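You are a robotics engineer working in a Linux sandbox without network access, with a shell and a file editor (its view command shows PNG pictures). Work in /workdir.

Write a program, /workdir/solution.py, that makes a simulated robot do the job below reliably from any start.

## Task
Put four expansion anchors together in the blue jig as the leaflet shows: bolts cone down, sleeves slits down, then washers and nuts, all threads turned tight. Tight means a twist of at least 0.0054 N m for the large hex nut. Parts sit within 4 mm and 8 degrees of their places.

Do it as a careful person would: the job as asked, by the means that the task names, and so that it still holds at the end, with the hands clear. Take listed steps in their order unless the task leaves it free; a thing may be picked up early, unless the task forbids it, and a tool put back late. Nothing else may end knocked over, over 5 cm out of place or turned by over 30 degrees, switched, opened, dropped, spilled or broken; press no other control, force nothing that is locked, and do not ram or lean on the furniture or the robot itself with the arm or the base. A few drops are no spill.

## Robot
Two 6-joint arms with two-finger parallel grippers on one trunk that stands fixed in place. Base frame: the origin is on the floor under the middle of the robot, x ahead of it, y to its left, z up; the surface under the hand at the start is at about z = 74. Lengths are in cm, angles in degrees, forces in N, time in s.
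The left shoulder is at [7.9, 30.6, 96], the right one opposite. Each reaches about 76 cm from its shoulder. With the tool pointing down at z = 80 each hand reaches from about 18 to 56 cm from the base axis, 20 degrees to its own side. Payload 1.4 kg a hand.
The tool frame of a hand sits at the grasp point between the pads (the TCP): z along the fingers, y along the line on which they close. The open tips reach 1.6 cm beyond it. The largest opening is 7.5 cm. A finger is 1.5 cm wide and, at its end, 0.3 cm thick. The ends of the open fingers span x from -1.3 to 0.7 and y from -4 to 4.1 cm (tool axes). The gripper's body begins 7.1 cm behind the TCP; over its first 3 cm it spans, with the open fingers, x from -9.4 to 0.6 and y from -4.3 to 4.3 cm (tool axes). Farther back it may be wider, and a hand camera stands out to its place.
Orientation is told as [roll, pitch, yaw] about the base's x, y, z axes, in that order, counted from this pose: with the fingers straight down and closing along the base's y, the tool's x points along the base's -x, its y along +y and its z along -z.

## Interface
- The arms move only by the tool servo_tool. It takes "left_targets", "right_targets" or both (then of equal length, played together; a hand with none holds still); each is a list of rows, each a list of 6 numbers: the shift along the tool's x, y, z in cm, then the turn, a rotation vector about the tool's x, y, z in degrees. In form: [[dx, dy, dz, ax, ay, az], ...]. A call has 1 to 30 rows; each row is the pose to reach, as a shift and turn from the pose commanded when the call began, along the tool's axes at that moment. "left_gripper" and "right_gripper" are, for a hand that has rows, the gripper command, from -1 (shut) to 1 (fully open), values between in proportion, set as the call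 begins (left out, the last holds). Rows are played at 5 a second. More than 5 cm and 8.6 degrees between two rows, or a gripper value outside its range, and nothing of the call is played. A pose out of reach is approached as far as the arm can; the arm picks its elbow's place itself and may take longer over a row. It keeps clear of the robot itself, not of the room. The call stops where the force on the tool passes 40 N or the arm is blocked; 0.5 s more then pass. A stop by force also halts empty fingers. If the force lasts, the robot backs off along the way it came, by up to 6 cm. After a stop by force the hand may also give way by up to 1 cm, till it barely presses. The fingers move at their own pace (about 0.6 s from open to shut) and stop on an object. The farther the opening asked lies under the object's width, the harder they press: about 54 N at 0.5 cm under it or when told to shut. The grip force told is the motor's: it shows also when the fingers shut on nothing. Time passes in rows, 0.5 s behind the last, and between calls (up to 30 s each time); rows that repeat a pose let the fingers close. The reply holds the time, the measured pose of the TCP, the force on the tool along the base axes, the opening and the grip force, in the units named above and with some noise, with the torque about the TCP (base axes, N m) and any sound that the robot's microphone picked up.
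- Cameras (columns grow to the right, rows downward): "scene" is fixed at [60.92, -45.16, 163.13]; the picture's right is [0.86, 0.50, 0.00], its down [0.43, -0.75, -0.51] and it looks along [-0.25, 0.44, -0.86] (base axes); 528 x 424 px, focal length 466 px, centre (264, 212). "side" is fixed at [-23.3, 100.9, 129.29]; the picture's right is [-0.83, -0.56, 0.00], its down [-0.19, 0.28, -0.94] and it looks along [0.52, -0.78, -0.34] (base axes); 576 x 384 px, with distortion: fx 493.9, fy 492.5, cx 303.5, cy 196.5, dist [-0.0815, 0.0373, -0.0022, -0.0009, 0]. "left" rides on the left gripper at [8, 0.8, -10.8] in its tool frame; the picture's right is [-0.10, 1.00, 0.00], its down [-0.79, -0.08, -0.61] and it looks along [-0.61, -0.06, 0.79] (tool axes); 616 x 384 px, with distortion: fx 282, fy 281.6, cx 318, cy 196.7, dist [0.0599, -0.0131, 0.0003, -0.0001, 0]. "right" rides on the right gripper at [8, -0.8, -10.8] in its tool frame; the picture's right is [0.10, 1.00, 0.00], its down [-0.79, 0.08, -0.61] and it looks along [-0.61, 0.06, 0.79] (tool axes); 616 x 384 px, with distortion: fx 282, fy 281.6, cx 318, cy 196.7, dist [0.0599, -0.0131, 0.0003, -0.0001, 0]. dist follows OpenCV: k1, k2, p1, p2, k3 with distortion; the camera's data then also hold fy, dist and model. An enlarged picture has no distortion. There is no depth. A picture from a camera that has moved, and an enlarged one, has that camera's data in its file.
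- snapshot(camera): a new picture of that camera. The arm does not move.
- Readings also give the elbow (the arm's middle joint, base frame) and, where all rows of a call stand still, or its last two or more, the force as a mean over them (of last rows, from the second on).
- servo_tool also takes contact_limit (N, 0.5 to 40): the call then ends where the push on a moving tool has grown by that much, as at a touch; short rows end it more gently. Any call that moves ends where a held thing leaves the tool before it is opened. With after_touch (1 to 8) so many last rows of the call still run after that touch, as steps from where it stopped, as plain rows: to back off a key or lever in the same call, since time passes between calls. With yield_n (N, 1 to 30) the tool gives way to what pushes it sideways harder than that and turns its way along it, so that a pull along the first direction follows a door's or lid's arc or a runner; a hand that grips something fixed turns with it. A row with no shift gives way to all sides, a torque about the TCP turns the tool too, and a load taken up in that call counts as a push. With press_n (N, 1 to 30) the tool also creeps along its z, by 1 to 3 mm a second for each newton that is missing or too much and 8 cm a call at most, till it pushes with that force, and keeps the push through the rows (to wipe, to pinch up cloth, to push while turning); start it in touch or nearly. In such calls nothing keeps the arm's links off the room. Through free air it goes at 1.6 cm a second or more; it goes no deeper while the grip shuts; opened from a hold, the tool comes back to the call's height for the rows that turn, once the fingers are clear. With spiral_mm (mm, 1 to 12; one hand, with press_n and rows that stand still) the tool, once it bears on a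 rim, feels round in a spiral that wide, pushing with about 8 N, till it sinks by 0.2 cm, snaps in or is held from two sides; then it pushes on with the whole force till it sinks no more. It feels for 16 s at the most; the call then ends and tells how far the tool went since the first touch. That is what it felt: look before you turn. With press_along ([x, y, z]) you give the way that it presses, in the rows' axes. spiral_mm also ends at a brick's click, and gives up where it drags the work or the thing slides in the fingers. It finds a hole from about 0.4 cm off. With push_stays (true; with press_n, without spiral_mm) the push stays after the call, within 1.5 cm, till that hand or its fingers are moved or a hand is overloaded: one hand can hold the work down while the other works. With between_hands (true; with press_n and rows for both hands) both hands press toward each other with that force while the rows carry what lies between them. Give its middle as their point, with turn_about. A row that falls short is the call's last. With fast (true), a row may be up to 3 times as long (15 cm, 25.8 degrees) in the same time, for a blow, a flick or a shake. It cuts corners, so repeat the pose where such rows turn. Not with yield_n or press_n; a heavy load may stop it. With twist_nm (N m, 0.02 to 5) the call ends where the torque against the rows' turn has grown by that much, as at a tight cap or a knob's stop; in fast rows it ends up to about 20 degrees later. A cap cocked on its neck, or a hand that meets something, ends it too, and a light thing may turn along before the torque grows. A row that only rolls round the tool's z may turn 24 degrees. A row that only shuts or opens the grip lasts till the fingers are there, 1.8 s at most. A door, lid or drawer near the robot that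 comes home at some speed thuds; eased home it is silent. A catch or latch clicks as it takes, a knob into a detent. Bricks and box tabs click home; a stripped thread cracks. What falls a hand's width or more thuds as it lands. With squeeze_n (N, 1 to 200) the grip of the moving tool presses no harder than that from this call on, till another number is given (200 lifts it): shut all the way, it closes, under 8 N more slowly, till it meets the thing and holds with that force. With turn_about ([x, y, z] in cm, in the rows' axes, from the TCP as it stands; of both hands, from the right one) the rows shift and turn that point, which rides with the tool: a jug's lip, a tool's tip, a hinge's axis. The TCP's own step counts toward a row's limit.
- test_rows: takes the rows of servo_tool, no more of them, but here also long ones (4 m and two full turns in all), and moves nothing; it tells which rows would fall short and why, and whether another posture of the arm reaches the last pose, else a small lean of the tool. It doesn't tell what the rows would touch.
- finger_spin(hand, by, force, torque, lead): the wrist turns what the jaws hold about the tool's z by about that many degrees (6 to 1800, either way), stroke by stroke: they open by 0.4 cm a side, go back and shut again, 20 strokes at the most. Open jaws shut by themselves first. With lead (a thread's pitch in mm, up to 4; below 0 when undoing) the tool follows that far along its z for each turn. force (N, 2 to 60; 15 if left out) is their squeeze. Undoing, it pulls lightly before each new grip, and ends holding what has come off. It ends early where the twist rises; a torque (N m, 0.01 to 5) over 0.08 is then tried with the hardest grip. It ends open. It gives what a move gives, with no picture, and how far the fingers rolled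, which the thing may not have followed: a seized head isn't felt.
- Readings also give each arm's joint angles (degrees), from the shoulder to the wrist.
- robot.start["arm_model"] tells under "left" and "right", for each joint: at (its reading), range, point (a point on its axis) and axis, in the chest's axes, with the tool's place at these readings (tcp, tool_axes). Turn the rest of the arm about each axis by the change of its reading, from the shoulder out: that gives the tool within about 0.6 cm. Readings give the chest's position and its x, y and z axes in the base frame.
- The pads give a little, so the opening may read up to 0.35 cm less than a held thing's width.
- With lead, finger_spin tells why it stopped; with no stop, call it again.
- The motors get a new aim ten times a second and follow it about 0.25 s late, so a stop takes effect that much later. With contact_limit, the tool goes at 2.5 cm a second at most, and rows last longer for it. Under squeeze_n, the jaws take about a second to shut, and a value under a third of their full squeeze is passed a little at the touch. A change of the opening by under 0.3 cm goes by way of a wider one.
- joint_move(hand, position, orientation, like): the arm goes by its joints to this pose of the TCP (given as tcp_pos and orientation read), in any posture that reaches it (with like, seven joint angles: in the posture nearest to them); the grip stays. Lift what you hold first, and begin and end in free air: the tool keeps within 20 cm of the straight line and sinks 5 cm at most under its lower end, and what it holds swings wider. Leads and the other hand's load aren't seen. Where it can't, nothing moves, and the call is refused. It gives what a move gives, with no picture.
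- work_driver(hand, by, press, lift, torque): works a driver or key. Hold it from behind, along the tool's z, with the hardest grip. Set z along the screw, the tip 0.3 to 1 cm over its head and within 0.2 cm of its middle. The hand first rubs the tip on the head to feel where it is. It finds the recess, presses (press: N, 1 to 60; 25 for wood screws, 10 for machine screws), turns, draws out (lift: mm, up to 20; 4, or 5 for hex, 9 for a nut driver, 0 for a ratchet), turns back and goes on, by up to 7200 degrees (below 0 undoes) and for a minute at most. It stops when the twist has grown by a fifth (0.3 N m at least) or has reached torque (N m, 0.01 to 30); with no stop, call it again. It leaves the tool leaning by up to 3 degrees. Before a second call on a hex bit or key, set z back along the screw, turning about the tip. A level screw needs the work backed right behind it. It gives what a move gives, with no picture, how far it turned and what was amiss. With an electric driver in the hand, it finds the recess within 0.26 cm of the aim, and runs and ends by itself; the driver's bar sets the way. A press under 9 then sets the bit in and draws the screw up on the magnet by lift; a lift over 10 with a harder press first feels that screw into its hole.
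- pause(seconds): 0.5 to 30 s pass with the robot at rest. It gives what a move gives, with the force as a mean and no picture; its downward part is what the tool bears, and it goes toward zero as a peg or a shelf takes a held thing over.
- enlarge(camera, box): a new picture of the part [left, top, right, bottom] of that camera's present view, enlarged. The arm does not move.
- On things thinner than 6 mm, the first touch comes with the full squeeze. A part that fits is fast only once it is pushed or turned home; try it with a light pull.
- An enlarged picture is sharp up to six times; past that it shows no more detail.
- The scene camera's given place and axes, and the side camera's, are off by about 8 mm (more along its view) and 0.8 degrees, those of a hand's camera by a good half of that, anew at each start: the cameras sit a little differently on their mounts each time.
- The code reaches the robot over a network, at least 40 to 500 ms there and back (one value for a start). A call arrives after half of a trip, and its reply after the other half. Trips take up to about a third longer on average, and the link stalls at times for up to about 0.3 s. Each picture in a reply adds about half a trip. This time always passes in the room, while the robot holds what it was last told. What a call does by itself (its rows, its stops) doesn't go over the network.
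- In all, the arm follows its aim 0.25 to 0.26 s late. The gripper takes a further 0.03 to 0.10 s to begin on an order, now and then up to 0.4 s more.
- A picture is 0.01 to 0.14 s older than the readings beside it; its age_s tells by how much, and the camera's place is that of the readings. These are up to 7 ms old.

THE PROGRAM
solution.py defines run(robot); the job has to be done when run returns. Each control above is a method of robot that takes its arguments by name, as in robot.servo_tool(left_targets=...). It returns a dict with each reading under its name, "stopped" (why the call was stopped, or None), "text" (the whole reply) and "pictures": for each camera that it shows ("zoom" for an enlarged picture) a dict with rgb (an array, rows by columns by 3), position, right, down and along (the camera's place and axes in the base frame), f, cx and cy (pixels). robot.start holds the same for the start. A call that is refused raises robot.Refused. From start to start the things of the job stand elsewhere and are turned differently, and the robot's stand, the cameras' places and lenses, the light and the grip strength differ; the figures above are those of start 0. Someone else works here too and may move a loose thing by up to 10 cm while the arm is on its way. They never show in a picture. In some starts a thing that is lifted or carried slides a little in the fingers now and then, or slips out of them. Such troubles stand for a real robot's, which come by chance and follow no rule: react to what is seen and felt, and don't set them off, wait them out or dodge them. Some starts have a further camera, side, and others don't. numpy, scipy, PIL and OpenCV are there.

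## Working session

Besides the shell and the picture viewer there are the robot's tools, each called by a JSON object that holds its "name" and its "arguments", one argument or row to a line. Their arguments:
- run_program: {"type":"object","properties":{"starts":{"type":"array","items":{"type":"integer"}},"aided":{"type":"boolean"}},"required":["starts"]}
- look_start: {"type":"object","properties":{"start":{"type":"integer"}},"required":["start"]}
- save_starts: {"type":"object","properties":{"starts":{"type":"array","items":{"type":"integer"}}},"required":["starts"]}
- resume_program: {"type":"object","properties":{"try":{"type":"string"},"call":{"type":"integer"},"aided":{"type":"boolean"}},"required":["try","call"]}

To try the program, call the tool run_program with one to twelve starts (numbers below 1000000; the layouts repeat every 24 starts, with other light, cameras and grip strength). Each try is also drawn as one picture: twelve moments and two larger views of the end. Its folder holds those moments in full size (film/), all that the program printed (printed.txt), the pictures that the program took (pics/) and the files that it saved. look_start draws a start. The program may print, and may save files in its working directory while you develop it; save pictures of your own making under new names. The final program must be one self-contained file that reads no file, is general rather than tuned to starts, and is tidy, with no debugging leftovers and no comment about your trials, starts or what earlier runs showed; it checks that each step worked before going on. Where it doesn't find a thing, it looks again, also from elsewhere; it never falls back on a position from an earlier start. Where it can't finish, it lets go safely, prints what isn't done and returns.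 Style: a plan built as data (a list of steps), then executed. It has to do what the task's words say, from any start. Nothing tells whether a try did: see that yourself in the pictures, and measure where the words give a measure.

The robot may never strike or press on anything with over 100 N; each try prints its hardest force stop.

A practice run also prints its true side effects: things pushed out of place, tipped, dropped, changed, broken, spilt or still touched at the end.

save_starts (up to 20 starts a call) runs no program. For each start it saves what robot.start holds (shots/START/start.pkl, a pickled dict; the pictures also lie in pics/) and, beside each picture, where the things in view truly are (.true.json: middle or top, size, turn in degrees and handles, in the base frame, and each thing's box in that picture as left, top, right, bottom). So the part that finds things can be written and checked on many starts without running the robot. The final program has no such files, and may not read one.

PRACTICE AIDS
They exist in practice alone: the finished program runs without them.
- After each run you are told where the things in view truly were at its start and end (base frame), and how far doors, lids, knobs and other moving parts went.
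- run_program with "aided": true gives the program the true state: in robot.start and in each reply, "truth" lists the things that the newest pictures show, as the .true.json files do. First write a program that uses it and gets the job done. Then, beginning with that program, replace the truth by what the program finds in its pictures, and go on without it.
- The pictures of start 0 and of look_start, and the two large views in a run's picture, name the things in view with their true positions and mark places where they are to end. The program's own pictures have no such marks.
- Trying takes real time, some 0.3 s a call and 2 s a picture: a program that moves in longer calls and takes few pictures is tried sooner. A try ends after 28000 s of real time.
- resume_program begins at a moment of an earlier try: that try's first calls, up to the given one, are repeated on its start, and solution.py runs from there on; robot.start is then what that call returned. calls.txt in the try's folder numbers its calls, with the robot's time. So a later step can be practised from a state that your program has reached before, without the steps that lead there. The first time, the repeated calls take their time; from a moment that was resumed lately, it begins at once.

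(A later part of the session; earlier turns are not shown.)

```bash
cd /workdir; cat dev/src/h_*.py dev/src/j_*.py dev/src/x_*.py
```

```text
# -------------------------------------------------------- moving and looking

# First views of the table, each as the place looked at, the heading and the lean.
OVERVIEW = [((40, 22), 0, 0), ((42, 46), 0, 10), ((51, 22), 0, 22), ((48, -6), -50, 28), ((32, 6), -90, 5)]
SECOND_VIEWS = [((36, 8), -40, 0), ((34, 34), 40, 0), ((46, 10), -20, 15), ((44, 32), -70, 0), ((32, 20), -110, 0),
                ((34, -6), -70, 22)]
# Ways to look at one thing, each as the turn from facing it and the lean.
AROUND = [(0, 0), (60, 0), (-60, 0), (0, 30), (95, 10), (-95, 10), (45, 30), (-45, 30), (25, 45), (-25, 15),
          (25, 15), (-25, 45)]
TILES = list(itertools.product((29, 45, 60), (-24, 1, 26, 51)))
GOOD = 0.6          # the least score of a fit that is believed


class Scout:
    """Moves the hands about the bench and finds the things on it."""

    def __init__(self, robot):
        self.robot = robot
        self.left, self.right = self.arms = [Arm(robot, side) for side in ("left", "right")]
        self.bench = Bench()
        self.lost = None            # the kind of a part that has gone missing, where, and from which hand

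    # -- moving

    def fly(self, arm, goal, gap=None):
        """Goes to a pose, rising over whatever is on the way."""
        blocks, balls = self.bench.blocks(), hand_balls(round(max(arm.gap, gap or 0), 1))
        if arm.load:
            balls = np.vstack([balls, np.pad(arm.load.hull, ((0, 0), (0, 1)))])
        for _ in range(2):
            ways, lifts = [], []
            for T in arm.sweep(goal):
                inward = unit((arm.base - T[:3, 3]) * (1, 1, 0))
                for pull in (0, 2, -2, 4, 6, -4, 8, 11, 14, 0):
                    way = shifted(T, inward * pull)
                    lift = rise(way, balls, blocks, 2.0)
                    if lift < 17 and arm.ease(shifted(way, Z * lift)) > -5:
                        break
                ways.append(way)
                lifts.append(lift)
            ways = [shifted(way, Z * lift) for way, lift in zip(ways, ndi.maximum_filter1d(lifts, 3))]
            arm.lag = np.zeros(3)
            arm.play(ways[:1] + ways + ways[-1:] + [goal, goal], gap)
            self.check_load(arm)
            far, turn = apart(arm.tool, goal)
            if far < 1.5 and turn < 2.5:
                return
            arm.resume()
        raise Trouble(f"the {arm.side} hand was stopped on its way")

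    def rest(self, arm):
        if not arm.resting:
            self.fly(arm, frame(attitude(20 * arm.sign), (28, 39 * arm.sign, 98)))
            arm.resting = True

    def travel(self, arm, goal, gap=None):
        self.rest(self.right if arm is self.left else self.left)
        self.fly(arm, goal, gap)

    def check_load(self, arm):
        if arm.load and arm.gap < KINDS[arm.load.kind].width - 0.55:
            kind, arm.load = arm.load.kind, None
            self.lose(arm, kind, arm.place, "slipped out of the fingers")

    def lose(self, arm, kind, place, how):
        self.lost = kind, place, arm
        raise Trouble(f"the {kind} {how}")

    def vantages(self, arm, at, ways, distances):
        """Poses from which an arm can look at a place, one at most for each way of looking."""
        blocks, facing = self.bench.blocks(), bearing(at - arm.base)
        for turn, lean in ways:
            for distance in distances:
                T = viewpoint(at, facing + turn, lean, distance)
                if room(T, hand_balls(3.0), blocks) > 2.5 and arm.ease(T) > 4:
                    yield T
                    break

    def face(self, arm, at, distance, turn=0):
        """Takes a picture of a place, as squarely from above as the arm can; None if it is too far."""
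        ways = sorted(itertools.product((0, 25, -25, 55, -55), range(0, 50, 8)), key=lambda w: abs(w[0]) / 3 + w[1])
        for T in self.vantages(arm, at, [(turn + more, lean) for more, lean in ways], (distance, distance + 5)):
            self.travel(arm, T, None if arm.load else 0.4)
            return arm.look()
        return None

    # -- the jig and the trays

    def see(self, arm, view, thing, reach=1.2, turn=3, slack=(1.0, 0.3), least=45):
        """The fit of the jig or a tray in a picture, or None."""
        hulls = self.bench.anchor_hulls() + ([apply(view.tool, arm.load.hull)] if arm.load else [])
        if thing is not self.bench.jig:
            view, hulls = view.blueness(), hulls + [self.bench.jig_hull()]
        view = view.without(hulls, 0.2)
        fit = refit(view, self.bench.shape(thing), thing.pose, reach, turn, slack)
        return fit if fit.score > GOOD and fit.count > least else None

    def circle(self, arm, thing, count, rough):
        """Sights a thing from several sides, for the calibration. Returns the pictures."""
        views, found = [], 0
        for T in self.vantages(arm, thing.place, AROUND, (30, 37, 45)):
            self.travel(arm, T, 0.4)
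            views.append(arm.look())
            fit = self.see(arm, views[-1], thing, *((7, 9, (3.5, 0.7)) if rough else (2.5, 6, (2.0, 0.5))))
            if fit:
                arm.note(views[-1], thing, fit)
                found += 1
                if found == count:
                    break
        return views

    def calibrate(self, arm, fixed=None):
        """Corrects an arm and the places of the things it has sighted, but for the `fixed` one."""
        if len(arm.sightings) < 2:
            raise Trouble(f"the {arm.side} camera has seen too little to calibrate its arm")
        for _ in range(2):
            poses, misses = arm.calibrate(fixed)
            arm.sightings = list(itertools.compress(arm.sightings, misses < 8))
            if misses.max() < 8 or not arm.sightings:
                break
        if np.median(misses) > 4:
            raise Trouble(f"the sightings of the {arm.side} camera do not agree")
        for thing, T in poses.items():
            self.bench.move(thing, T)

    def displace(self, thing, T):
        """Notes that the jig or a tray has been moved. Its old sightings stay with its old place."""
        before = copy.copy(thing)
        for arm in self.arms:
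            arm.sightings = [(*s[:2], before, *s[3:]) if s[2] is thing else s for s in arm.sightings]
        self.bench.move(thing, T)

    def find_again(self, arm, thing):
        """Looks about for the jig or a tray that is not where it was."""
        for turn in (0, 60, -60):
            view = self.face(arm, thing.place, 38, turn)
            fit = view and self.see(arm, view, thing, 13, 45)
            if fit:
                return self.displace(thing, fit.pose)
        raise Trouble(f"the {thing.kind} was not found again")

    def see_jig(self, arm):
        """The jig's pose as the hand's camera shows it from where it is."""
        fit = self.see(arm, arm.look(), self.bench.jig, least=15)
        if not fit:
            self.find_again(arm, self.bench.jig)
            raise Trouble("the jig was not seen where it had been")
        self.bench.move(self.bench.jig, fit.pose)
        return fit.pose

    def survey(self):
        """Calibrates both arms and finds everything on the table."""
        left, right = self.arms
        bench = self.bench = Bench()
        for arm in self.arms:
            arm.sightings = []
            if arm.gap < FULL_GAP - 0.2:
                arm.grip(FULL_GAP)
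            if arm.find_fingers() < 0.75:
                self.rest(arm)
                arm.find_fingers()
        views, fit = [], None
        for at, heading, lean in OVERVIEW + SECOND_VIEWS:
            if fit and len(views) >= len(OVERVIEW):
                break
            self.travel(left, viewpoint(np.r_[at, TABLE], heading, lean, 34), 0.4)
            views.append(left.look())
            fit = spot_jig(views[-1]) or fit
        if not fit:
            raise Trouble("the jig was not found")
        bench.jig = Thing("jig", flat(*fit.place[:2], yaw_of(fit.pose), JIG_TOP))
        views += self.circle(left, bench.jig, 5, rough=True)
        self.calibrate(left)
        for view in views:
            left.locate(view)

        table, left.wood = TableMap(views), table_tint(views)
        sides = {"bolt tray": table.cells[..., 1] > 18, "sleeve tray": table.cells[..., 1] < 18}
        trays, leaflet = [Thing(name, table.tray(name, side)) for name, side in sides.items()], table.leaflet()
        if leaflet is None or any(tray.pose is None for tray in trays):
            raise Trouble("the trays and the leaflet were not all found")
        bench.trays, bench.leaflet, bench.front = trays, leaflet, table.front()
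        bench.loose = [part for tray in trays for part in tray_load(tray)]
        for view, tray in itertools.product(views[:len(OVERVIEW)], trays):
            fit = self.see(left, view, tray, 2.5, 6, (2.0, 0.5))
            if fit and fit.count > 110:
                left.note(view, tray, fit)
        self.circle(left, trays[0], 3, rough=False)
        self.calibrate(left)

        views = self.circle(right, trays[1], 5, rough=True)
        self.calibrate(right, trays[1])
        self.circle(right, bench.jig, 2, rough=True)
        self.calibrate(right, bench.jig)
        right.wood = table_tint(views)
        self.hunt("nut", (42, -3))

    # -- the parts

    def examine(self, arm, part, reach, turn):
        """Looks closely for a part within `reach` cm and `turn` degrees of its pose, and corrects that."""
        kind = KINDS[part.kind]
        view, reverse = arm.look(part.hull, reach + 0.3), frame(rot(X * 180), Z * kind.length)

        def best_fit(poses, tilt, lift):
            fits = []
            for shape, end in itertools.product(kind.shapes, (np.eye(4), reverse)[:1 + (part.kind == "bolt")]):
                T = search(view, shape, [T @ end for T in poses], max(0.06, reach / 20), reach * X, reach * Y)[1]
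                root = doubt(T, apply(T, Z * kind.length / 2), (tilt * X, tilt * Y, 5 * Z), (0.4 * X, 0.4 * Y, lift * Z))
                fits.append(Fit(view, shape, T, root, (9, 7, 5, 4, 3, 2, 2) if part.lying else (5, 4, 3, 2, 2)))
            return max(fits, key=lambda fit: fit.score * (fit.count >= 25))

        yaws = range(-turn, turn + 1, 3 if part.lying else 6) if part.tilted or part.kind == "nut" else [0]
        fit = best_fit([turned(part.pose, part.middle, Z * yaw) for yaw in yaws], 1.5 if part.tilted else 0.5, 0.15)
        if fit.score < 0.75 and not part.stowed and (part.lying or part.kind != "sleeve"):
            other = best_fit(propped_poses(part, self.bench.floor(part.middle), view.eye), 4.0, 0.3)
            fit = other if other.score > fit.score + 0.12 else fit
        if fit.score < GOOD or fit.count < 25:
            return False
        part.pose = fit.pose
        if not part.tilted:
            part.pose = flat(*fit.place[:2], yaw_of(fit.pose), fit.place[2])
        if part.lying and part.kind == "sleeve" and not slits_at_origin(view, part.pose):
            part.pose = part.pose @ reverse
        return True

    def missing(self, kind):
        """How many parts of a kind are neither fitted, nor held, nor known to lie somewhere."""
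        return (sum(kind not in parts for parts in self.bench.fitted) - len(self.bench.parts(kind))
                - sum(arm.load.kind == kind for arm in self.arms if arm.load))

    def unexplained(self, view):
        """A wide picture without the known things that might be taken for a part."""
        bench = self.bench
        known = bench.anchor_hulls() + [bench.leaflet_hull()] + [part.hull for part in bench.loose]
        known += [bench.hole(k) + drum(0.7, 0, 0) for k in range(len(HOLES))]
        known += list(apply(bench.jig.pose, outline(view, jig_shape(()), bench.jig.pose)[0])[:, None])
        return view.without(known, 0.3)

    def spot(self, arm, view, kind):
        """Adds the parts of a kind that a wide picture, just taken, shows and that are not yet known."""
        bench, cells = self.bench, table_cells(0.25)
        cells = cells[cells[:, 0, 0] > bench.front + 1]
        cells[..., 2] = bench.floor(cells)
        stowed = [part for tray in bench.trays for part in tray_load(tray) if part.kind == kind]
        for poses in rest_poses(kind):
            for _, T in scan(self.unexplained(view), arm.wood, KINDS[kind], poses, cells, 3):
                part = Part(kind, T)
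                for choice in [other for other in stowed if norm((other.middle - part.middle)[:2]) < 1.5] + [part]:
                    if (self.missing(kind) and self.examine(arm, choice, 1.0, 12 if choice.lying else 30)
                            and all(norm(choice.middle - other.middle) > 1.2 for other in bench.loose)):
                        bench.loose.append(choice)
                        break

    def hunt(self, kind, place, turns=(0,)):
        """Looks at a place from some sides, then over the table tile by tile, until no part of a kind is missing."""
        start, arm = np.r_[place[:2], TABLE], None
        tiles = [(start, turn) for turn in turns]
        tiles += [(np.r_[tile, TABLE], turns[0]) for tile in TILES if norm(tile - start[:2]) > 6]
        while tiles and self.missing(kind):
            owners = [self.left if tile[1] > 12 else self.right for tile, _ in tiles]
            k = np.argmin([norm(tile - start) + 22 * (owner is not arm) for (tile, _), owner in zip(tiles, owners)])
            arm, (tile, turn) = owners[k], tiles.pop(k)
            view = self.face(arm, tile, 27, turn)
            if view:
                self.spot(arm, view, kind)

# ------------------------------------------------------------------ the plan

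PLAN = ([("survey",), ("fetch_jig",)]
        + [("fit", kind, hole) for kind in ("bolt", "sleeve", "washer") for hole in range(len(HOLES))]
        + [step for hole in range(len(HOLES)) for step in (("fit", "nut", hole), ("tighten", hole))]
        + [("return_jig",), ("inspect",)])
ATTEMPTS = 8


def describe(step):
    return " ".join(str(word).replace("_", " ") for word in step)


def attempt(job, step):
    """Does one step, trying again after trouble. Tells whether it is done."""
    for job.failures in range(ATTEMPTS):
        try:
            if job.failures:
                job.recover()
            getattr(job, step[0])(*step[1:])
            return True
        except (Trouble, job.robot.Refused) as trouble:
            print(f"{describe(step)}: {trouble}")
    return False


def run(robot):
    job = Fitter(robot)
    undone = list(itertools.dropwhile(functools.partial(attempt, job), PLAN))
    attempt(job, ("withdraw",))
    print("Not done: " + ", ".join(map(describe, undone)) if undone else "All four anchors are together and tight.")

import pickle, time, sys, os
np.set_printoptions(suppress=True,precision=2,linewidth=170)
class _D: log=None; n=0; k=0; t=0; t0=time.time(); depth=0; rb=None; pics=True
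def log(*a):
    if _D.log: print(f'{_D.n:4d} {_D.t:5.0f}s',' '*_D.depth+' '.join(str(x) for x in a).replace('\n',' '),file=_D.log,flush=True)
def say(*a): print(*a); log(*a)
class Logged:
    def __init__(s,robot,n=0):
        s.r=robot; s.start=robot.start; s.Refused=robot.Refused; _D.n=n; _D.rb=s; _D.log=open('log.txt','w'); os.makedirs('fits',exist_ok=True); s.truth=None
    def __getattr__(s,name):
        def call(**kw):
            try: r=getattr(s.r,name)(**kw)
            except s.Refused as e: log('REFUSED',name,e); raise
            _D.n+=1; _D.t=r.get('time',_D.t); s.last=r; s.truth=r.get('truth',s.truth)
            extra=[l for l in r['text'].split('\n') if not l.startswith(('left_','right_','time','chest')) and 'joints allow' not in l and 'stops so far' not in l and l.strip()]
            if name not in('snapshot','enlarge') and (r.get('stopped') or extra): log(f'[{name}]',r.get('stopped') or '',' '.join(extra)[:400])
            return r
        return call
def _caller(k=2):
    f=sys._getframe(k); names=[]
    while f and len(names)<2:
        if not f.f_code.co_name.startswith(('<','_')): names.append(f.f_code.co_name)
        f=f.f_back
    return '<'.join(names)
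_fit=Fit.__init__; _search=search
def _fitlog(self,views,shape,*a,**k):
    _fit(self,views,shape,*a,**k)
    if not _D.log: return
    v=views[-1] if isinstance(views,list) else views; _D.k+=1; who=_caller(); u=unnudge(self.pose)
    log(f'fit#{_D.k} {who} {self.score:.2f} n{self.count} at',u[3:],f'yaw {yaw_of(self.pose):.0f} tilt {math.degrees(math.acos(min(1,self.pose[2,2]))):.1f}',f's{getattr(_D,"s",0):.2f}')
    im=v.rgb.copy(); im[v.hidden>0]=im[v.hidden>0]*.75+np.array([0,40,0])
    for p in outline(v,shape,self.pose)[1]: cv2.circle(im,tuple(np.round(p).astype(int).tolist()),1,(255,0,0),-1)
    cv2.putText(im,f'#{_D.k} {who} {self.score:.2f}',(3,14),0,.5,(255,255,0),1,cv2.LINE_AA)
    cv2.imwrite(f'fits/{_D.k:04d}.jpg',im[...,::-1],[cv2.IMWRITE_JPEG_QUALITY,85])
Fit.__init__=_fitlog
def search(*a):
    r=_search(*a); _D.s=r[0]
    if _caller().startswith('start_thread'): log('search',round(r[0],2),r[1][:3,3])
    return r
def _brief(x):
    if isinstance(x,Arm): return x.side
    if isinstance(x,Thing): return f'{x.kind}@{x.middle if isinstance(x,Part) else x.place}'
    if isinstance(x,Grasp): return f'grasp({x.arm.side} {_brief(x.pose)} gap {x.gap:.1f} cost {x.cost:.1f})'
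    if isinstance(x,np.ndarray) and x.shape==(4,4): return f'{x[:3,3]}h{bearing(-x[:3,0]):.0f}l{math.degrees(math.asin(np.clip(-x[2,0],-1,1))):.0f}'
    if isinstance(x,(tuple,list)): return '('+', '.join(_brief(y) for y in x[:4])+')'
    if isinstance(x,(View,Fit)) or callable(x): return type(x).__name__
    if isinstance(x,dict): return '('+', '.join(_brief(y) for y in x.values())+')'
    if isinstance(x,float): return f'{x:.2f}'
    return str(x)
def _trace(owner,name,result=False,quiet=False):
    f=getattr(owner,name) if owner else globals()[name]
    def _g(*a,**k):
        if not quiet: log(name,*[_brief(x) for x in a[1:]]); _D.depth+=1
        try: r=f(*a,**k)
        finally: _D.depth-=not quiet
        if result: log(name,'->',_brief(r))
        return r
    if owner: setattr(owner,name,_g)
    else: globals()[name]=_g
for _n in'fly circle find_again hunt pick put set_down tighten slide release'.split(): _trace(Fitter,_n)
for _n in'choose aim lower slide_on start_thread seated wrench shows'.split(): _trace(Fitter,_n,True,True)
_trace(Arm,'calibrate',True,True); _trace(None,'tip_depth',True,True); _trace(None,'slits_at_origin',True,True)
_grip=Arm.grip; _scan=scan; _feel=Fitter.feel
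def _griplog(s,gap,**k): _grip(s,gap,**k); log(f'grip {gap:.1f} -> {s.gap:.2f} at',s.place,'lag',s.lag)
Arm.grip=_griplog
_play=Arm.play
def _playlog(s,poses,*a,**k):
    r=_play(s,poses,*a,**k)
    if not _caller().startswith(('fly','settle')) or not r: log(f'. {_caller()} {len(poses)} to',poses[-1][:3,3],'off',s.place-poses[-1][:3,3],f'{apart(s.tool,poses[-1])[1]:.1f}deg F',np.array(_D.rb.last[s.side+'_ft_force']),f'g{s.gap:.2f}',f"Tz{_D.rb.last[s.side+'_ft_torque'][2]:.2f}" if 'fast' in k or 'wrench' in _caller() else '','' if r else 'STOPPED')
    return r
Arm.play=_playlog
def scan(*a):
    r=_scan(*a); log('scan',*[f'{s:.2f}{T[:3,3]}' for s,T in r]); return r
def _feellog(s,arm):
    b=arm.load.pose; r=_feel(s,arm); d=arm.load.pose; log('felt',r,'shift',d[:3,3]-b[:3,3],'turn',unrot(d[:3,:3]@b[:3,:3].T),'at',d[:3,3]); return r
Fitter.feel=_feellog
def _pack(x,memo):
    if isinstance(x,(Arm,Thing,Bench,Fitter)):
        if id(x) not in memo:
            memo[id(x)]=d={'__c':type(x).__name__}; d.update({k:_pack(v,memo) for k,v in x.__dict__.items() if k!='robot'})
        return memo[id(x)]
    if isinstance(x,(list,tuple)): return type(x)(_pack(y,memo) for y in x)
    return x
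def _unpack(x,memo,robot):
    if isinstance(x,dict) and '__c' in x:
        if id(x) not in memo:
            c=globals()[x['__c']]; memo[id(x)]=o=c.__new__(c); o.__dict__.update({k:_unpack(v,memo,robot) for k,v in x.items() if k!='__c'})
            if isinstance(o,(Arm,Fitter)): o.robot=robot
        return memo[id(x)]
    if isinstance(x,(list,tuple)): return type(x)(_unpack(y,memo,robot) for y in x)
    return x
_attempt=attempt; _run=run; _print=print
def attempt(job,step):
    k=PLAN.index(step) if step in PLAN else 99
    pickle.dump((_D.n,_pack(job,{})),open(f'ck{k:02d}.pkl','wb')); log(f'===== step {k}',step,f'real {time.time()-_D.t0:.0f} cpu {time.process_time():.0f}')
    return _attempt(job,step)
def print(*a,**k):
    _print(*a,**k)
    if not k: log('PRINT',*a)
def revive(robot,run,k):
    import glob
    n,d=pickle.load(open(glob.glob(f'/workdir/runs/{run}/ck{k:02d}.pkl')[0],'rb')); robot=Logged(robot,n) if robot else None
    job=_unpack(d,{},robot)
    if robot:
        for a in job.arms: a.take(robot.start)
    return job
def steps(job,a,b):
    for step in PLAN[a:b]:
        if not attempt(job,step): break
    pickle.dump((_D.n,_pack(job,{})),open(f'ck{b:02d}.pkl','wb')); print(f'calls {_D.n} sim {_D.t:.0f} real {time.time()-_D.t0:.0f} cpu {time.process_time():.0f}')
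def run(robot):
    _run(Logged(robot)); print(f'calls {_D.n} sim {_D.t:.0f} real {time.time()-_D.t0:.0f} cpu {time.process_time():.0f}')
```

```bash
cd /workdir; cat dev/src/i_*.py
```

```text
# ------------------------------------------------------------------- fitting

BOLT_END = above(BOLT, 8.5)
# Offsets (cm) along the camera's heading and across it, for one try after another at a place.
TRIES = ((0, 0), (-0.16, 0), (0.16, 0), (0, 0.15), (0, -0.15), (-0.3, 0), (0.3, 0))
SPANNER_GAP = 3.8
WRENCH_PUSH = 2.5   # the soft arm, told to go this much deeper, keeps the anchor from spinning in the jig
TIGHT = 0.02        # N m, the least twist at which the arm can be told to stop
JIG_LIFT = 4.5      # the soft arm, told to rise by this much, bears most of the jig's weight


class Fitter(Scout):
    """Does the steps of the plan."""

    def __init__(self, robot):
        super().__init__(robot)
        self.home = None            # where the jig stood
        self.failures = 0           # of the step at hand

    def fitter_of(self, kind):
        return self.left if kind == "bolt" else self.right

    # -- taking a part

    def choose(self, arms, part, hole):
        """A grasp of a part; if it costs little more, one that can go straight to the hole."""
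        choices = grasps(self.bench, arms, part)
        if not choices:
            raise Trouble(f"no hand can take the {part.kind} at {np.round(part.middle[:2])}")
        for grasp in choices[:8] if hole is not None else []:
            if grasp.cost < choices[0].cost + 1.0 and placing(
                    self.bench, grasp.arm, part.kind, inv(grasp.pose) @ part.pose, hole) is not None:
                return grasp
        return choices[0]

    def pick(self, part, hole=None):
        """Takes up a part, and returns the arm that holds it."""
        bench, kind = self.bench, KINDS[part.kind]
        grasp = self.choose(self.arms, part, hole)
        for last in (False, False, True):
            arm, before, held = grasp.arm, grasp.pose, inv(grasp.pose) @ part.pose
            self.travel(arm, shifted(grasp.pose, Z * (grasp.clear + 4)), grasp.gap)
            self.find_part(arm, part)
            far, turn = apart(before, part.pose @ inv(held))
            grasp = self.choose([arm] if far < 2.5 else self.arms, part, hole)
            far, turn = apart(before, grasp.pose)
            if grasp.arm is arm and far < 2.5 and (turn < 12 or last):
                break
        else:
            raise Trouble(f"the {part.kind} did not keep its place")
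        arm.descend(grasp.pose, (grasp.clear + 2.0, grasp.clear + 0.9), gap=grasp.gap)
        held, before = inv(grasp.pose) @ part.pose, part.middle
        if not self.examine(arm, part, 0.7, 6):
            raise Trouble(f"the {part.kind} was gone when the hand came near")
        pose = shifted(grasp.pose, part.middle - before)
        arm.descend(pose, (grasp.clear + 0.3, 0.45, 0))
        if part.kind == "nut" and not part.lying:
            held = held @ flat(0, 0, wrap(bearing(-pose[:3, 0]) - NUT_HOLD - yaw_of(grasp.pose @ held), 60), 0)
        held = shifted(held, (inv(arm.tool) @ pose)[:3, 3] * (1, 0, 1))
        arm.grip(0, squeeze_n=kind.squeeze)
        if not -0.35 < arm.gap - kind.width < (0.4 if part.kind == "nut" and part.lying else 0.1):
            gap, part.tried = arm.gap, (*part.tried, pose)
            arm.grip(grasp.gap, squeeze_n=200)
            arm.line(shifted(pose, Z * (grasp.clear + 1)), 1.0)
            raise Trouble(f"the fingers shut to {gap:.2f} cm on the {part.kind}")
        bench.loose.remove(part)
        arm.load = Part(part.kind, held)
        arm.line(shifted(pose, Z * 3), 0.8, rest=0)
        self.check_load(arm)
        return arm

    def find_part(self, arm, part):
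        """Makes sure of a part's place from above it."""
        bench, before = self.bench, part.middle
        tray = bench.tray_at(before, 3.0)
        if self.examine(arm, part, 1.6, 9 if part.lying else 30):
            pose = part.pose
            if part.stowed:
                bench.move(tray, shifted(tray.pose, part.middle - before))
            elif tray:
                fit = self.see(arm, arm.look(), tray)
                bench.move(tray, fit.pose if fit else tray.pose)
            part.pose = pose
            return
        if tray:
            pose = tray.pose
            self.find_again(arm, tray)
            if apart(pose, tray.pose)[0] > 1.5 or apart(pose, tray.pose)[1] > 5:
                raise Trouble(f"the {tray.kind} has been moved")
        bench.loose.remove(part)
        self.lose(arm, part.kind, before, "is no longer where it was")

    def held_fit(self, arm, held, reach, tips):
        """Looks for the held part within `reach` cm of a pose in the fingers, tipped by one of some angles.

        Returns the score and the pose.
        """
        kind = arm.load.kind
        view = arm.look(Part(kind, arm.tool @ held).hull, reach + 0.15)
        x, y, z = view.tool[:3, :3].T
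        T, pads, fits = view.tool @ held, apply(view.tool, (-0.3, 0, 1.0)), []
        spins = range(-24, 25, 6) if kind == "nut" and len(tips) == 1 else (0,)
        poses = [turned(T, pads, y * tip) @ flat(0, 0, spin, 0) for tip in tips for spin in spins]
        for shape in KINDS[kind].shapes:
            start = search(view, shape, poses, max(0.04, reach / 15), reach * x, reach * z)[1]
            root = doubt(start, pads, (2.5 * y, 0.7 * x, 0.7 * z), (0.2 * x, 0.2 * z, 0.04 * y))
            fits.append(Fit(view, shape, start, np.c_[root, (0, 0, 4 * (kind == "nut"), 0, 0, 0)]))
        fit = max(fits, key=lambda fit: fit.score)
        return fit.score, inv(view.tool) @ fit.pose

    def feel(self, arm):
        """Measures how the part lies in the fingers, where it may have slid or tipped. Tells whether it shows."""
        part = arm.load
        score, held = self.held_fit(arm, part.pose, 0.25, (0,))
        if score < 0.75:
            limit = 78 if part.kind == "washer" else 36
            rough = self.held_fit(arm, part.pose, 1.2, range(-limit, limit + 1, 3))[1]
            score, held = max((score + 0.05, held), self.held_fit(arm, rough, 0.25, (0,)), key=lambda fit: fit[0])
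        if score > 0.55:
            part.pose = held
        return score > 0.55

    def release(self, arm):
        """Opens the fingers and raises them clear of the part."""
        top, kind = apply(arm.tool, arm.load.hull)[:, 2].max(), KINDS[arm.load.kind]
        arm.load = None
        arm.grip(kind.width + 1.4, squeeze_n=200)
        arm.line(shifted(arm.tool, Z * (top + 2.5 - apply(arm.tool, PAD)[:, 2].min())), 1.2)

    # -- moving a part to a handier place

    def set_down(self, arm, keep_out=()):
        """Puts the held part on a free spot of the table, handy for the arm that fits such parts."""
        bench, part = self.bench, arm.load
        kind, fitter = KINDS[part.kind], self.fitter_of(part.kind)
        lying = part.kind == "bolt" or (part.kind == "sleeve" and not -20 < levelling_lean(part.pose) < 50)
        spots = table_cells(1.5).reshape(-1, 3)
        spots = spots[(spots[:, 0] > max(bench.front + 5, 24)) & (abs(spots[:, 1]) < 36)]
        areas = [block(tray.pose, 0, 0, *TRAY_HALF[tray.kind], 1) for tray in bench.trays]
        space = beside(spots, np.vstack([bench.blocks(floors=False), *areas, *keep_out])).min(1)
        space -= kind.length / 2 if lying else kind.radius
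        costs = (0.5 * np.maximum(4.5 - space, 0) ** 2 + 0.02 * np.linalg.norm(spots - arm.place, axis=1)
                 + 0.15 * np.maximum(np.linalg.norm((spots - fitter.base)[:, :2], axis=1) - 42, 0)
                 + 0.3 * np.maximum(abs(np.linalg.norm((spots - arm.base)[:, :2], axis=1) - 38) - 9, 0))
        blocks, balls = bench.blocks(), hand_balls(kind.width + 1.4)

        def resting(spot, yaw):
            return rolled_pose(part.kind, (*spot[:2], TABLE), yaw) if lying else flat(*spot[:2], yaw)

        def lowered(R, spot):
            T = frame(R, spot - R @ part.middle)
            return shifted(T, Z * (TABLE - apply(T, np.vstack([part.hull, PAD]))[:, 2].min()))

        for spot, turn in itertools.product(spots[np.argsort(costs)[:400:3]], (0, 30, -30, 60, -60, 90, -90)):
            heading = bearing(spot - (fitter if lying else arm).base) + turn
            T = lowered(resting(spot, heading + 180)[:3, :3] @ part.pose[:3, :3].T if lying
                        else attitude(heading, np.clip(levelling_lean(part.pose), -15, 45)), spot)
            if room(T, balls, blocks) > 0.2 and arm.ease(T) > 3 and arm.ease(shifted(T, Z * 4)) > 0:
                break
        else:
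            raise Trouble(f"there is no free spot for the {part.kind}")
        self.travel(arm, shifted(T, Z * 3))
        self.feel(arm)
        T = lowered(T[:3, :3], spot)
        arm.line(shifted(T, Z * 0.8), 1.0)
        arm.line(shifted(T, -Z * 0.25), 0.4)
        arm.relax()
        self.check_load(arm)
        laid = Part(part.kind, arm.tool @ part.pose)
        laid.pose = resting(laid.middle, bearing(laid.pose[:3, 2 if lying else 0]))
        self.release(arm)
        if not self.examine(arm, laid, 1.6, 9 if lying else 30):
            self.lose(arm, laid.kind, laid.middle, "did not stay where it was put down")
        bench.loose.append(laid)

    @staticmethod
    def upright(T, part, at):
        """The tool pose nearest to T that stands a held part upright at a point."""
        pose = T @ part.pose
        axis = pose[:3, 2]
        tilt = unit(np.cross(axis, Z) + 1e-9) * math.degrees(math.acos(min(axis[2], 1.0)))
        return shifted(turned(T, pose[:3, 3], tilt), at - pose[:3, 3])

    # -- putting a part in its place

    def bolt_end(self, view, jig, hole):
        """The middle of the upper end of the bolt in a hole, or None."""
        T = jig @ frame(p=(HOLES[hole], 0, KINDS["bolt"].seat))
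        start = search(view, BOLT_END, [T], 0.04, 0.9 * X, 0.9 * Y)[1]
        fit = Fit(view, BOLT_END, start, [0.1, 0.1, 0, 0.3, 0.3, 0.03])
        return apply(fit.pose, Z * KINDS["bolt"].length) if fit.score > GOOD and fit.count > 14 else None

    def hover(self, arm, pose):
        """From the pose at the mouth, the one above it from which the camera sees the bolt's end."""
        part = arm.load
        kind, sight = KINDS[part.kind], apply(pose, part.pose[:3, 3] - arm.mount[:3, 3]) - pose[:3, 3]
        if part.kind == "bolt":
            aside = np.zeros(3)
        elif pose[2, 0] > 0.35:
            aside = 3.3 * pose[:3, 1]
        else:
            slope = norm(sight[:2]) / (kind.hover - sight[2])
            aside = unit(sight * (1, 1, 0)) * max(0.0, kind.radius + 0.75 - kind.hover * slope)
        return shifted(pose, Z * kind.hover + aside)

    def aim(self, arm, hole):
        """Lines the held part up over its place. Returns the tool pose at the mouth, and the jig's pose."""
        part = arm.load
        for _ in range(3):
            pose = placing(self.bench, arm, part.kind, part.pose, hole)
            if pose is None:
                raise Trouble(f"the {arm.side} hand cannot bring the {part.kind} upright to its place")
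            self.travel(arm, self.hover(arm, pose))
            jig = self.see_jig(arm)
            if part.kind != "bolt":     # heights are known better than the jig's outline tells them
                jig = self.bench.jig.pose
            if not self.feel(arm):
                raise Trouble(f"the {part.kind} does not show in the fingers")
            for _ in range(2):
                end = mouth = apply(jig, (HOLES[hole], 0, mouth_height(part.kind)))
                if part.kind != "bolt":
                    view = arm.look(mouth + drum(1.0, 0, 0), 0.5)
                    end = self.bolt_end(view.without([apply(view.tool, part.hull)], 0.05), jig, hole)
                pose = self.upright(arm.tool, part, mouth if end is None else end)
                far, turn = apart(arm.tool, self.hover(arm, pose))
                if turn > 8:
                    break
                if end is not None and far < 0.8 and turn < 2.5:
                    return pose, jig
                arm.line(shifted(self.hover(arm, pose), Z * 0.5 * (end is None)), 1.0)
        self.find_again(arm, self.bench.jig)
        raise Trouble(f"the {part.kind} could not be lined up with its place")

    def lower(self, arm, pose, depth):
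        """Goes down from the mouth by a depth. Returns how far the hand followed."""
        arm.line(shifted(pose, -Z * depth), 0.4)
        self.check_load(arm)
        return pose[2, 3] - arm.place[2]

    def work_down(self, arm, pose, depth):
        """Goes down from the mouth by a depth; on a rim, it circles under a light push. Tells whether it got there."""
        for radius in (0.18, 0.3, 0.45):
            short = depth - self.lower(arm, pose, depth)
            if short < 0.55:
                return True
            bearing_down = shifted(pose, -Z * min(depth, depth - short + 0.5))
            arm.play([shifted(bearing_down, radius * level(angle)) for angle in range(0, 400, 40)])
        return depth - self.lower(arm, pose, depth) < 0.55

    def slide_on(self, arm, pose, axis):
        """Takes a bolt, sleeve or washer down from its mouth to its seat, which lies on `axis`."""
        name = arm.load.kind
        if name == "washer":
            return self.lower(arm, pose, 0.7) > 0.42 and self.lower(arm, pose, 1.35) > 0.85
        if not (self.work_down(arm, pose, 1.0) if name == "bolt" else self.lower(arm, pose, 1.1) > 0.6):
            return False
        pose = shifted(pose, (axis - apply(pose, arm.load.place)) * (1, 1, 0))
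        if name == "sleeve":
            arm.line(shifted(pose, -Z * (BOLT_TIP - 0.5)), 1.0, rest=0)
        return self.work_down(arm, pose, mouth_height(name) - KINDS[name].seat)

    def start_thread(self, arm, pose):
        """Presses the nut on the bolt and gives it a first turn. A light pull tells whether it has taken."""
        end = apply(pose, arm.load.place)
        self.lower(arm, pose, 0.8)
        poses = [turned(pose, end, -Z * angle) for angle in range(8, FIRST_TURN + 1, 8)]
        arm.play([shifted(T, -Z * 0.8) for T in poses + poses[-1:]])
        pose = poses[-1]
        arm.line(shifted(pose, Z * 1.7), 0.35)
        self.check_load(arm)
        nut, drop = apply(arm.tool, arm.load.place), BOLT_TIP - KINDS["washer"].seat
        view = arm.look(np.vstack([end + drum(1.2, -drop, 0), nut + drum(1.1, 0, 1)]), 0.3)
        view = view.without([apply(view.tool, arm.load.hull), nut + drum(0.6, -2.5, 0)], 0.05)
        stays, follows = (search(view, WASHER, [flat(*nut[:2], 0, z - drop)], 0.04, 0.2 * X, 0.2 * Y)[0]
                          for z in (end[2], nut[2]))
        if follows > stays:
            self.lower(arm, pose, 0.2)
        return follows > stays

    def put(self, arm, hole):
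        """Puts the held part in its place and looks whether it sits there."""
        kind = arm.load.kind
        for offset in TRIES:
            pose, jig = self.aim(arm, hole)
            pose = shifted(pose, rot(Z * bearing(-pose[:3, 0])) @ (*offset, 0))
            arm.descend(pose, KINDS[kind].hover * np.array([0.6, 0.35]), arm.load.place)
            arm.descend(pose, (0.3,), arm.load.place)
            if (self.start_thread(arm, pose) if kind == "nut"
                    else self.slide_on(arm, pose, apply(jig, (HOLES[hole], 0, 0)))):
                break
            arm.line(shifted(frame(arm.tool[:3, :3], pose[:3, 3]) if kind != "nut" else arm.tool, Z * 1.5), 0.8)
        else:
            raise Trouble(f"the {kind} did not go onto its place")
        self.release(arm)
        if kind != "nut" and not self.seated(arm, kind, hole, jig):
            self.lose(arm, kind, self.bench.hole(hole), "does not sit in its place")
        self.bench.fitted[hole].append(kind)

    def seated(self, arm, kind, hole, jig):
        """Whether a bolt, sleeve or washer shows at its seat."""
        view = arm.look(apply(jig, (HOLES[hole], 0, BOLT_TIP)) + drum(1.2, -2, 0), 0.7)
        end = self.bolt_end(view, jig, hole)
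        if end is None or kind == "bolt":
            return end is not None
        shapes = [above(shape, KINDS[kind].length - 1.0) for shape in KINDS[kind].shapes]
        seat = flat(*end[:2], 0, end[2] - BOLT_TIP + KINDS[kind].seat)
        return presence(view.without([end + drum(0.58, -1.1, 0)], 0.03), shapes, seat) > GOOD

    def shows(self, arm, kind, hole):
        """Looks anew whether a part is in its place."""
        if not self.face(arm, self.bench.hole(hole, BOLT_TIP / 2), 24):
            return False
        self.see_jig(arm)
        return self.find_nut(arm, hole)[1].score > GOOD if kind == "nut" else self.seated(arm, kind, hole, self.bench.jig.pose)

    def fit(self, kind, hole):
        """Fits one part: takes it, by way of a handier spot if need be, and puts it in its place."""
        bench = self.bench
        for turn in range(7):
            arm = next((arm for arm in self.arms if arm.load), None)
            if kind in bench.fitted[hole]:
                return
            if arm is None:
                if not bench.parts(kind):
                    self.hunt(kind, bench.hole(hole), ((50, -50, 0)[self.failures % 3],))
                if not bench.parts(kind):
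                    raise Trouble(f"no {kind} was found")
                self.pick(min(bench.parts(kind), key=lambda part: (len(part.tried), part.middle[1])), hole)
            elif (turn == 0 and self.failures % 3 == 2) or placing(bench, arm, kind, arm.load.pose, hole) is None:
                self.set_down(arm)
            else:
                self.put(arm, hole)
        raise Trouble(f"the {kind} did not come to its place")

    # -- running a nut down

    def find_nut(self, arm, hole):
        """A close picture of an anchor's top, and the fit of a nut on it."""
        at = self.bench.hole(hole, KINDS["nut"].seat + 0.45)
        view = arm.look(at + drum(1.2, -0.7, 1.45), 0.8)
        sight = unit(at - view.eye)
        across = unit(np.cross(sight, Z))
        start = search(view, nut_shape, [flat(*at[:2], yaw, at[2]) for yaw in range(0, 60, 6)], 0.07,
                       1.0 * across, 1.2 * np.cross(sight, across))[1]
        return view, max((Fit(view, nut_shape, shifted(start, sight * more), [1, 1, 5, 0.3, 0.3, 0.3])
                          for more in (-0.6, 0, 0.6)), key=lambda fit: fit.score)

    def read_nut(self, arm, hole):
        """The pose of the nut on an anchor, and whether it is down: then the bolt's end is level with it."""
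        view, fit = self.find_nut(arm, hole)
        if fit.score < GOOD:
            del self.bench.fitted[hole][len(KINDS) - 1:]
            self.lose(arm, "nut", self.bench.hole(hole), "does not show on its anchor")
        down = tip_depth(view, fit.pose) < 0.17
        if down and not washer_under(view, fit.pose):
            raise Trouble("the washer does not show under the nut")
        return fit.pose, down

    def spin(self, arm, at, start, end):
        """Gives a nut a clockwise stroke between two headings, and swings the open fingers back by half a turn."""
        arm.lag = np.zeros(3)
        arm.play(arc(at - Z * 0.5, start, end, 15) + [spanner(at, end)], 0, 3, fast=True, squeeze_n=200)
        if abs(arm.gap - NUT_FLATS) > 0.35:
            raise Trouble("the fingers missed the nut")
        arm.play(arc(at, end, end + 180, 15)[1:] + [spanner(at, end + 180)], SPANNER_GAP, 3, fast=True)

    def wrench(self, arm, at, start):
        """Turns a nut while pushing its anchor into the jig. Tells whether it stood against the twist."""
        poses = arc(at - Z * WRENCH_PUSH, start, start - 150, 6)
        arm.grip(0)
        arm.line(poses[0], 0.6, rest=2)
        firm = not arm.play(poses[1:11], twist_nm=TIGHT)
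        arm.play(poses[10:] + [spanner(at, start - 150)] * 2)
        arm.grip(SPANNER_GAP)
        return firm

    def tighten(self, hole):
        """Runs a nut down by half turns until the bolt's end is level with it, then turns it hard."""
        self.fit("nut", hole)
        seat = self.bench.hole(hole, KINDS["nut"].seat)

        def spare(arm):
            return min(arm.ease(spanner(seat + Z * up, bearing(seat - arm.base) + turn))
                       for up in (0.6, 3.6) for turn in range(-90, 91, 30))

        arm = max(self.arms, key=lambda arm: min(spare(arm), 15) + 8 * (not arm.resting))
        end, firm = bearing(seat - arm.base) - 90, False
        self.travel(arm, spanner(seat + Z * 3.6, end + 150), SPANNER_GAP)
        self.see_jig(arm)
        for count in (11, 4, 4, 4, 4, 4):
            nut, down = self.read_nut(arm, hole)
            if down and firm:
                return
            # The tips stay well over the washer, which they would squeeze out of its place.
            at = np.r_[nut[:2, 3], nut[2, 3] + 0.5 if down else max(nut[2, 3] - 0.25, seat[2] + 0.55)]
            start = end + 150 + wrap(yaw_of(nut) + NUT_HOLD - end - 150, 60)
            arm.descend(spanner(at, start), (2.0, 0.8, 0), gap=SPANNER_GAP)
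            for _ in range(1 if down else count):
                self.spin(arm, at, start, end)
                start = end + 180
            firm = down and self.wrench(arm, at, start)
            arm.line(shifted(arm.tool, Z * 3.0), 1.0)
        raise Trouble("the nut did not come tight")

    # -- sliding the jig

    def drag(self, arm, grip, way):
        """Takes most of the held jig's weight off the table and draws it along a way."""
        height, push = (arm.tool @ inv(grip))[2, 3], np.zeros(3)
        arm.line(shifted(arm.tool, Z * JIG_LIFT), 1.0)
        for k, states in enumerate(np.array_split(way, 5) + [way[-1:]] * 3):
            if arm.gap < JIG_WIDTH - 0.6:
                return self.displace(self.bench.jig, arm.tool @ inv(grip))
            arm.play([flat(*(state + push), height + JIG_LIFT) @ grip for state in np.repeat(states, 2, 0)])
            now = arm.tool @ inv(grip)
            miss = np.r_[states[-1, :2] - now[:2, 3], wrap(states[-1, 2] - yaw_of(now))]
            if k > 3 and norm(miss * (1, 1, 0.2)) < 0.8:
                break
            push = np.clip(push + 0.6 * miss, (-3, -3, -12), (3, 3, 12))
        self.displace(self.bench.jig, now)
        arm.line(flat(*now[:2, 3], yaw_of(now), height) @ grip, 0.8, rest=2)

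    def slide(self, goals):
        """Slides the jig to one of some goals, after clearing its way."""
        bench, arm = self.bench, self.left
        for _ in range(6):
            for way, parts in jig_routes(bench, arm, goals(bench.jig.pose)):
                grip = jig_grip(bench, arm, way)
                if grip is not None:
                    break
            else:
                raise Trouble("there is no way for the jig")
            if not parts:
                break
            lane = [block(flat(*state), 0, 0, JIG_LENGTH / 2, JIG_WIDTH / 2, 0) for state in way]
            self.set_down(self.pick(parts[0]), lane)
        self.travel(arm, shifted(bench.jig.pose @ grip, Z * 9), FULL_GAP)
        jig = self.see_jig(arm)
        pose = flat(*jig[:2, 3], yaw_of(jig), jig[2, 3]) @ grip
        arm.line(shifted(pose, Z * 4), 1.5, rest=0)
        arm.descend(pose, (2.5, 1.0, 0))
        arm.grip(0, squeeze_n=200)
        if abs(arm.gap - JIG_WIDTH) < 0.4:
            self.drag(arm, grip, way)
        arm.grip(FULL_GAP)
        arm.line(shifted(arm.tool, Z * 9), 1.5)
        self.see_jig(arm)
        if norm((bench.jig.place - flat(*way[-1])[:3, 3])[:2]) > 2.2 or abs(wrap(yaw_of(bench.jig.pose) - way[-1, 2])) > 10:
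            raise Trouble("the jig did not come along")

    def fetch_jig(self):
        """Brings the jig before the robot, where both hands reach all its holes."""
        bench = self.bench

        def goals(jig):
            turns = [wrap(90 - yaw_of(jig), 180) + more for more in (-180, 0, 180)]
            return [(0.08 * abs(x - 29) + 0.1 * abs(y + 3), x, y, turn)
                    for x in range(25, 36) for y in (-7, -5, -3, -1) for turn in turns if abs(turn) < 170]

        x, y = bench.jig.place[:2]
        if self.home is None:
            self.home = bench.jig.pose
        if not (25 < x < 35 and -8 < y < 0 and abs(wrap(yaw_of(bench.jig.pose) - 90, 180)) < 12):
            self.slide(goals)
        if yaw_of(bench.jig.pose) < 0:
            self.displace(bench.jig, bench.jig.pose @ flat(0, 0, 180, 0))
            self.home = self.home @ flat(0, 0, 180, 0)
        for arm, count, fixed in ((self.left, 2, None), (self.right, 3, bench.jig)):
            self.circle(arm, bench.jig, count, rough=False)
            self.calibrate(arm, fixed)

    def return_jig(self):
        """Slides the jig back to where it stood."""
        def goals(jig):
            turn = wrap(yaw_of(self.home) - yaw_of(jig))
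            return [(0.3 * math.hypot(dx, dy) + 0.05 * abs(more), self.home[0, 3] + dx, self.home[1, 3] + dy, turn + more)
                    for dx, dy, more in itertools.product((-1.5, 0, 1.5), (-1.5, 0, 1.5), (-8, 0, 8))]

        far, turn = apart(self.bench.jig.pose, self.home)
        if far > 3 or turn > 15:
            self.slide(goals)

    def inspect(self):
        """Looks whether all four anchors stand in the jig with their nuts down."""
        for hole in range(len(HOLES)):
            at = self.bench.hole(hole, BOLT_TIP)
            if not self.face(self.left, at, 20):
                raise Trouble("an anchor is out of sight")
            self.see_jig(self.left)
            if not self.read_nut(self.left, hole)[1]:
                raise Trouble("a nut is not down")

    # -- after trouble

    def recover(self):
        """Frees the fingers of whatever they hold but should not, and looks for what was lost."""
        for arm in self.arms:
            if not arm.load and not arm.resting and arm.gap > 0.7:
                arm.grip(min(arm.gap + 1.0, FULL_GAP), squeeze_n=200)
        if self.lost:
            kind, place, arm = self.lost
            arm.line(shifted(arm.tool, Z * np.clip(TABLE + 14 - arm.place[2], 0, 8)), 1.5)
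            for hole, parts in enumerate(self.bench.fitted):
                if (list(KINDS).index(kind) == len(parts) and norm((self.bench.hole(hole) - place)[:2]) < 7
                        and self.missing(kind) and self.shows(arm, kind, hole)):
                    parts.append(kind)
            self.lost = None
            self.hunt(kind, place, (0, 70))

    def withdraw(self):
        """Lays down what is held and takes the hands away."""
        for arm in self.arms:
            if arm.load:
                self.set_down(arm)
        for arm in self.arms:
            self.rest(arm)
```

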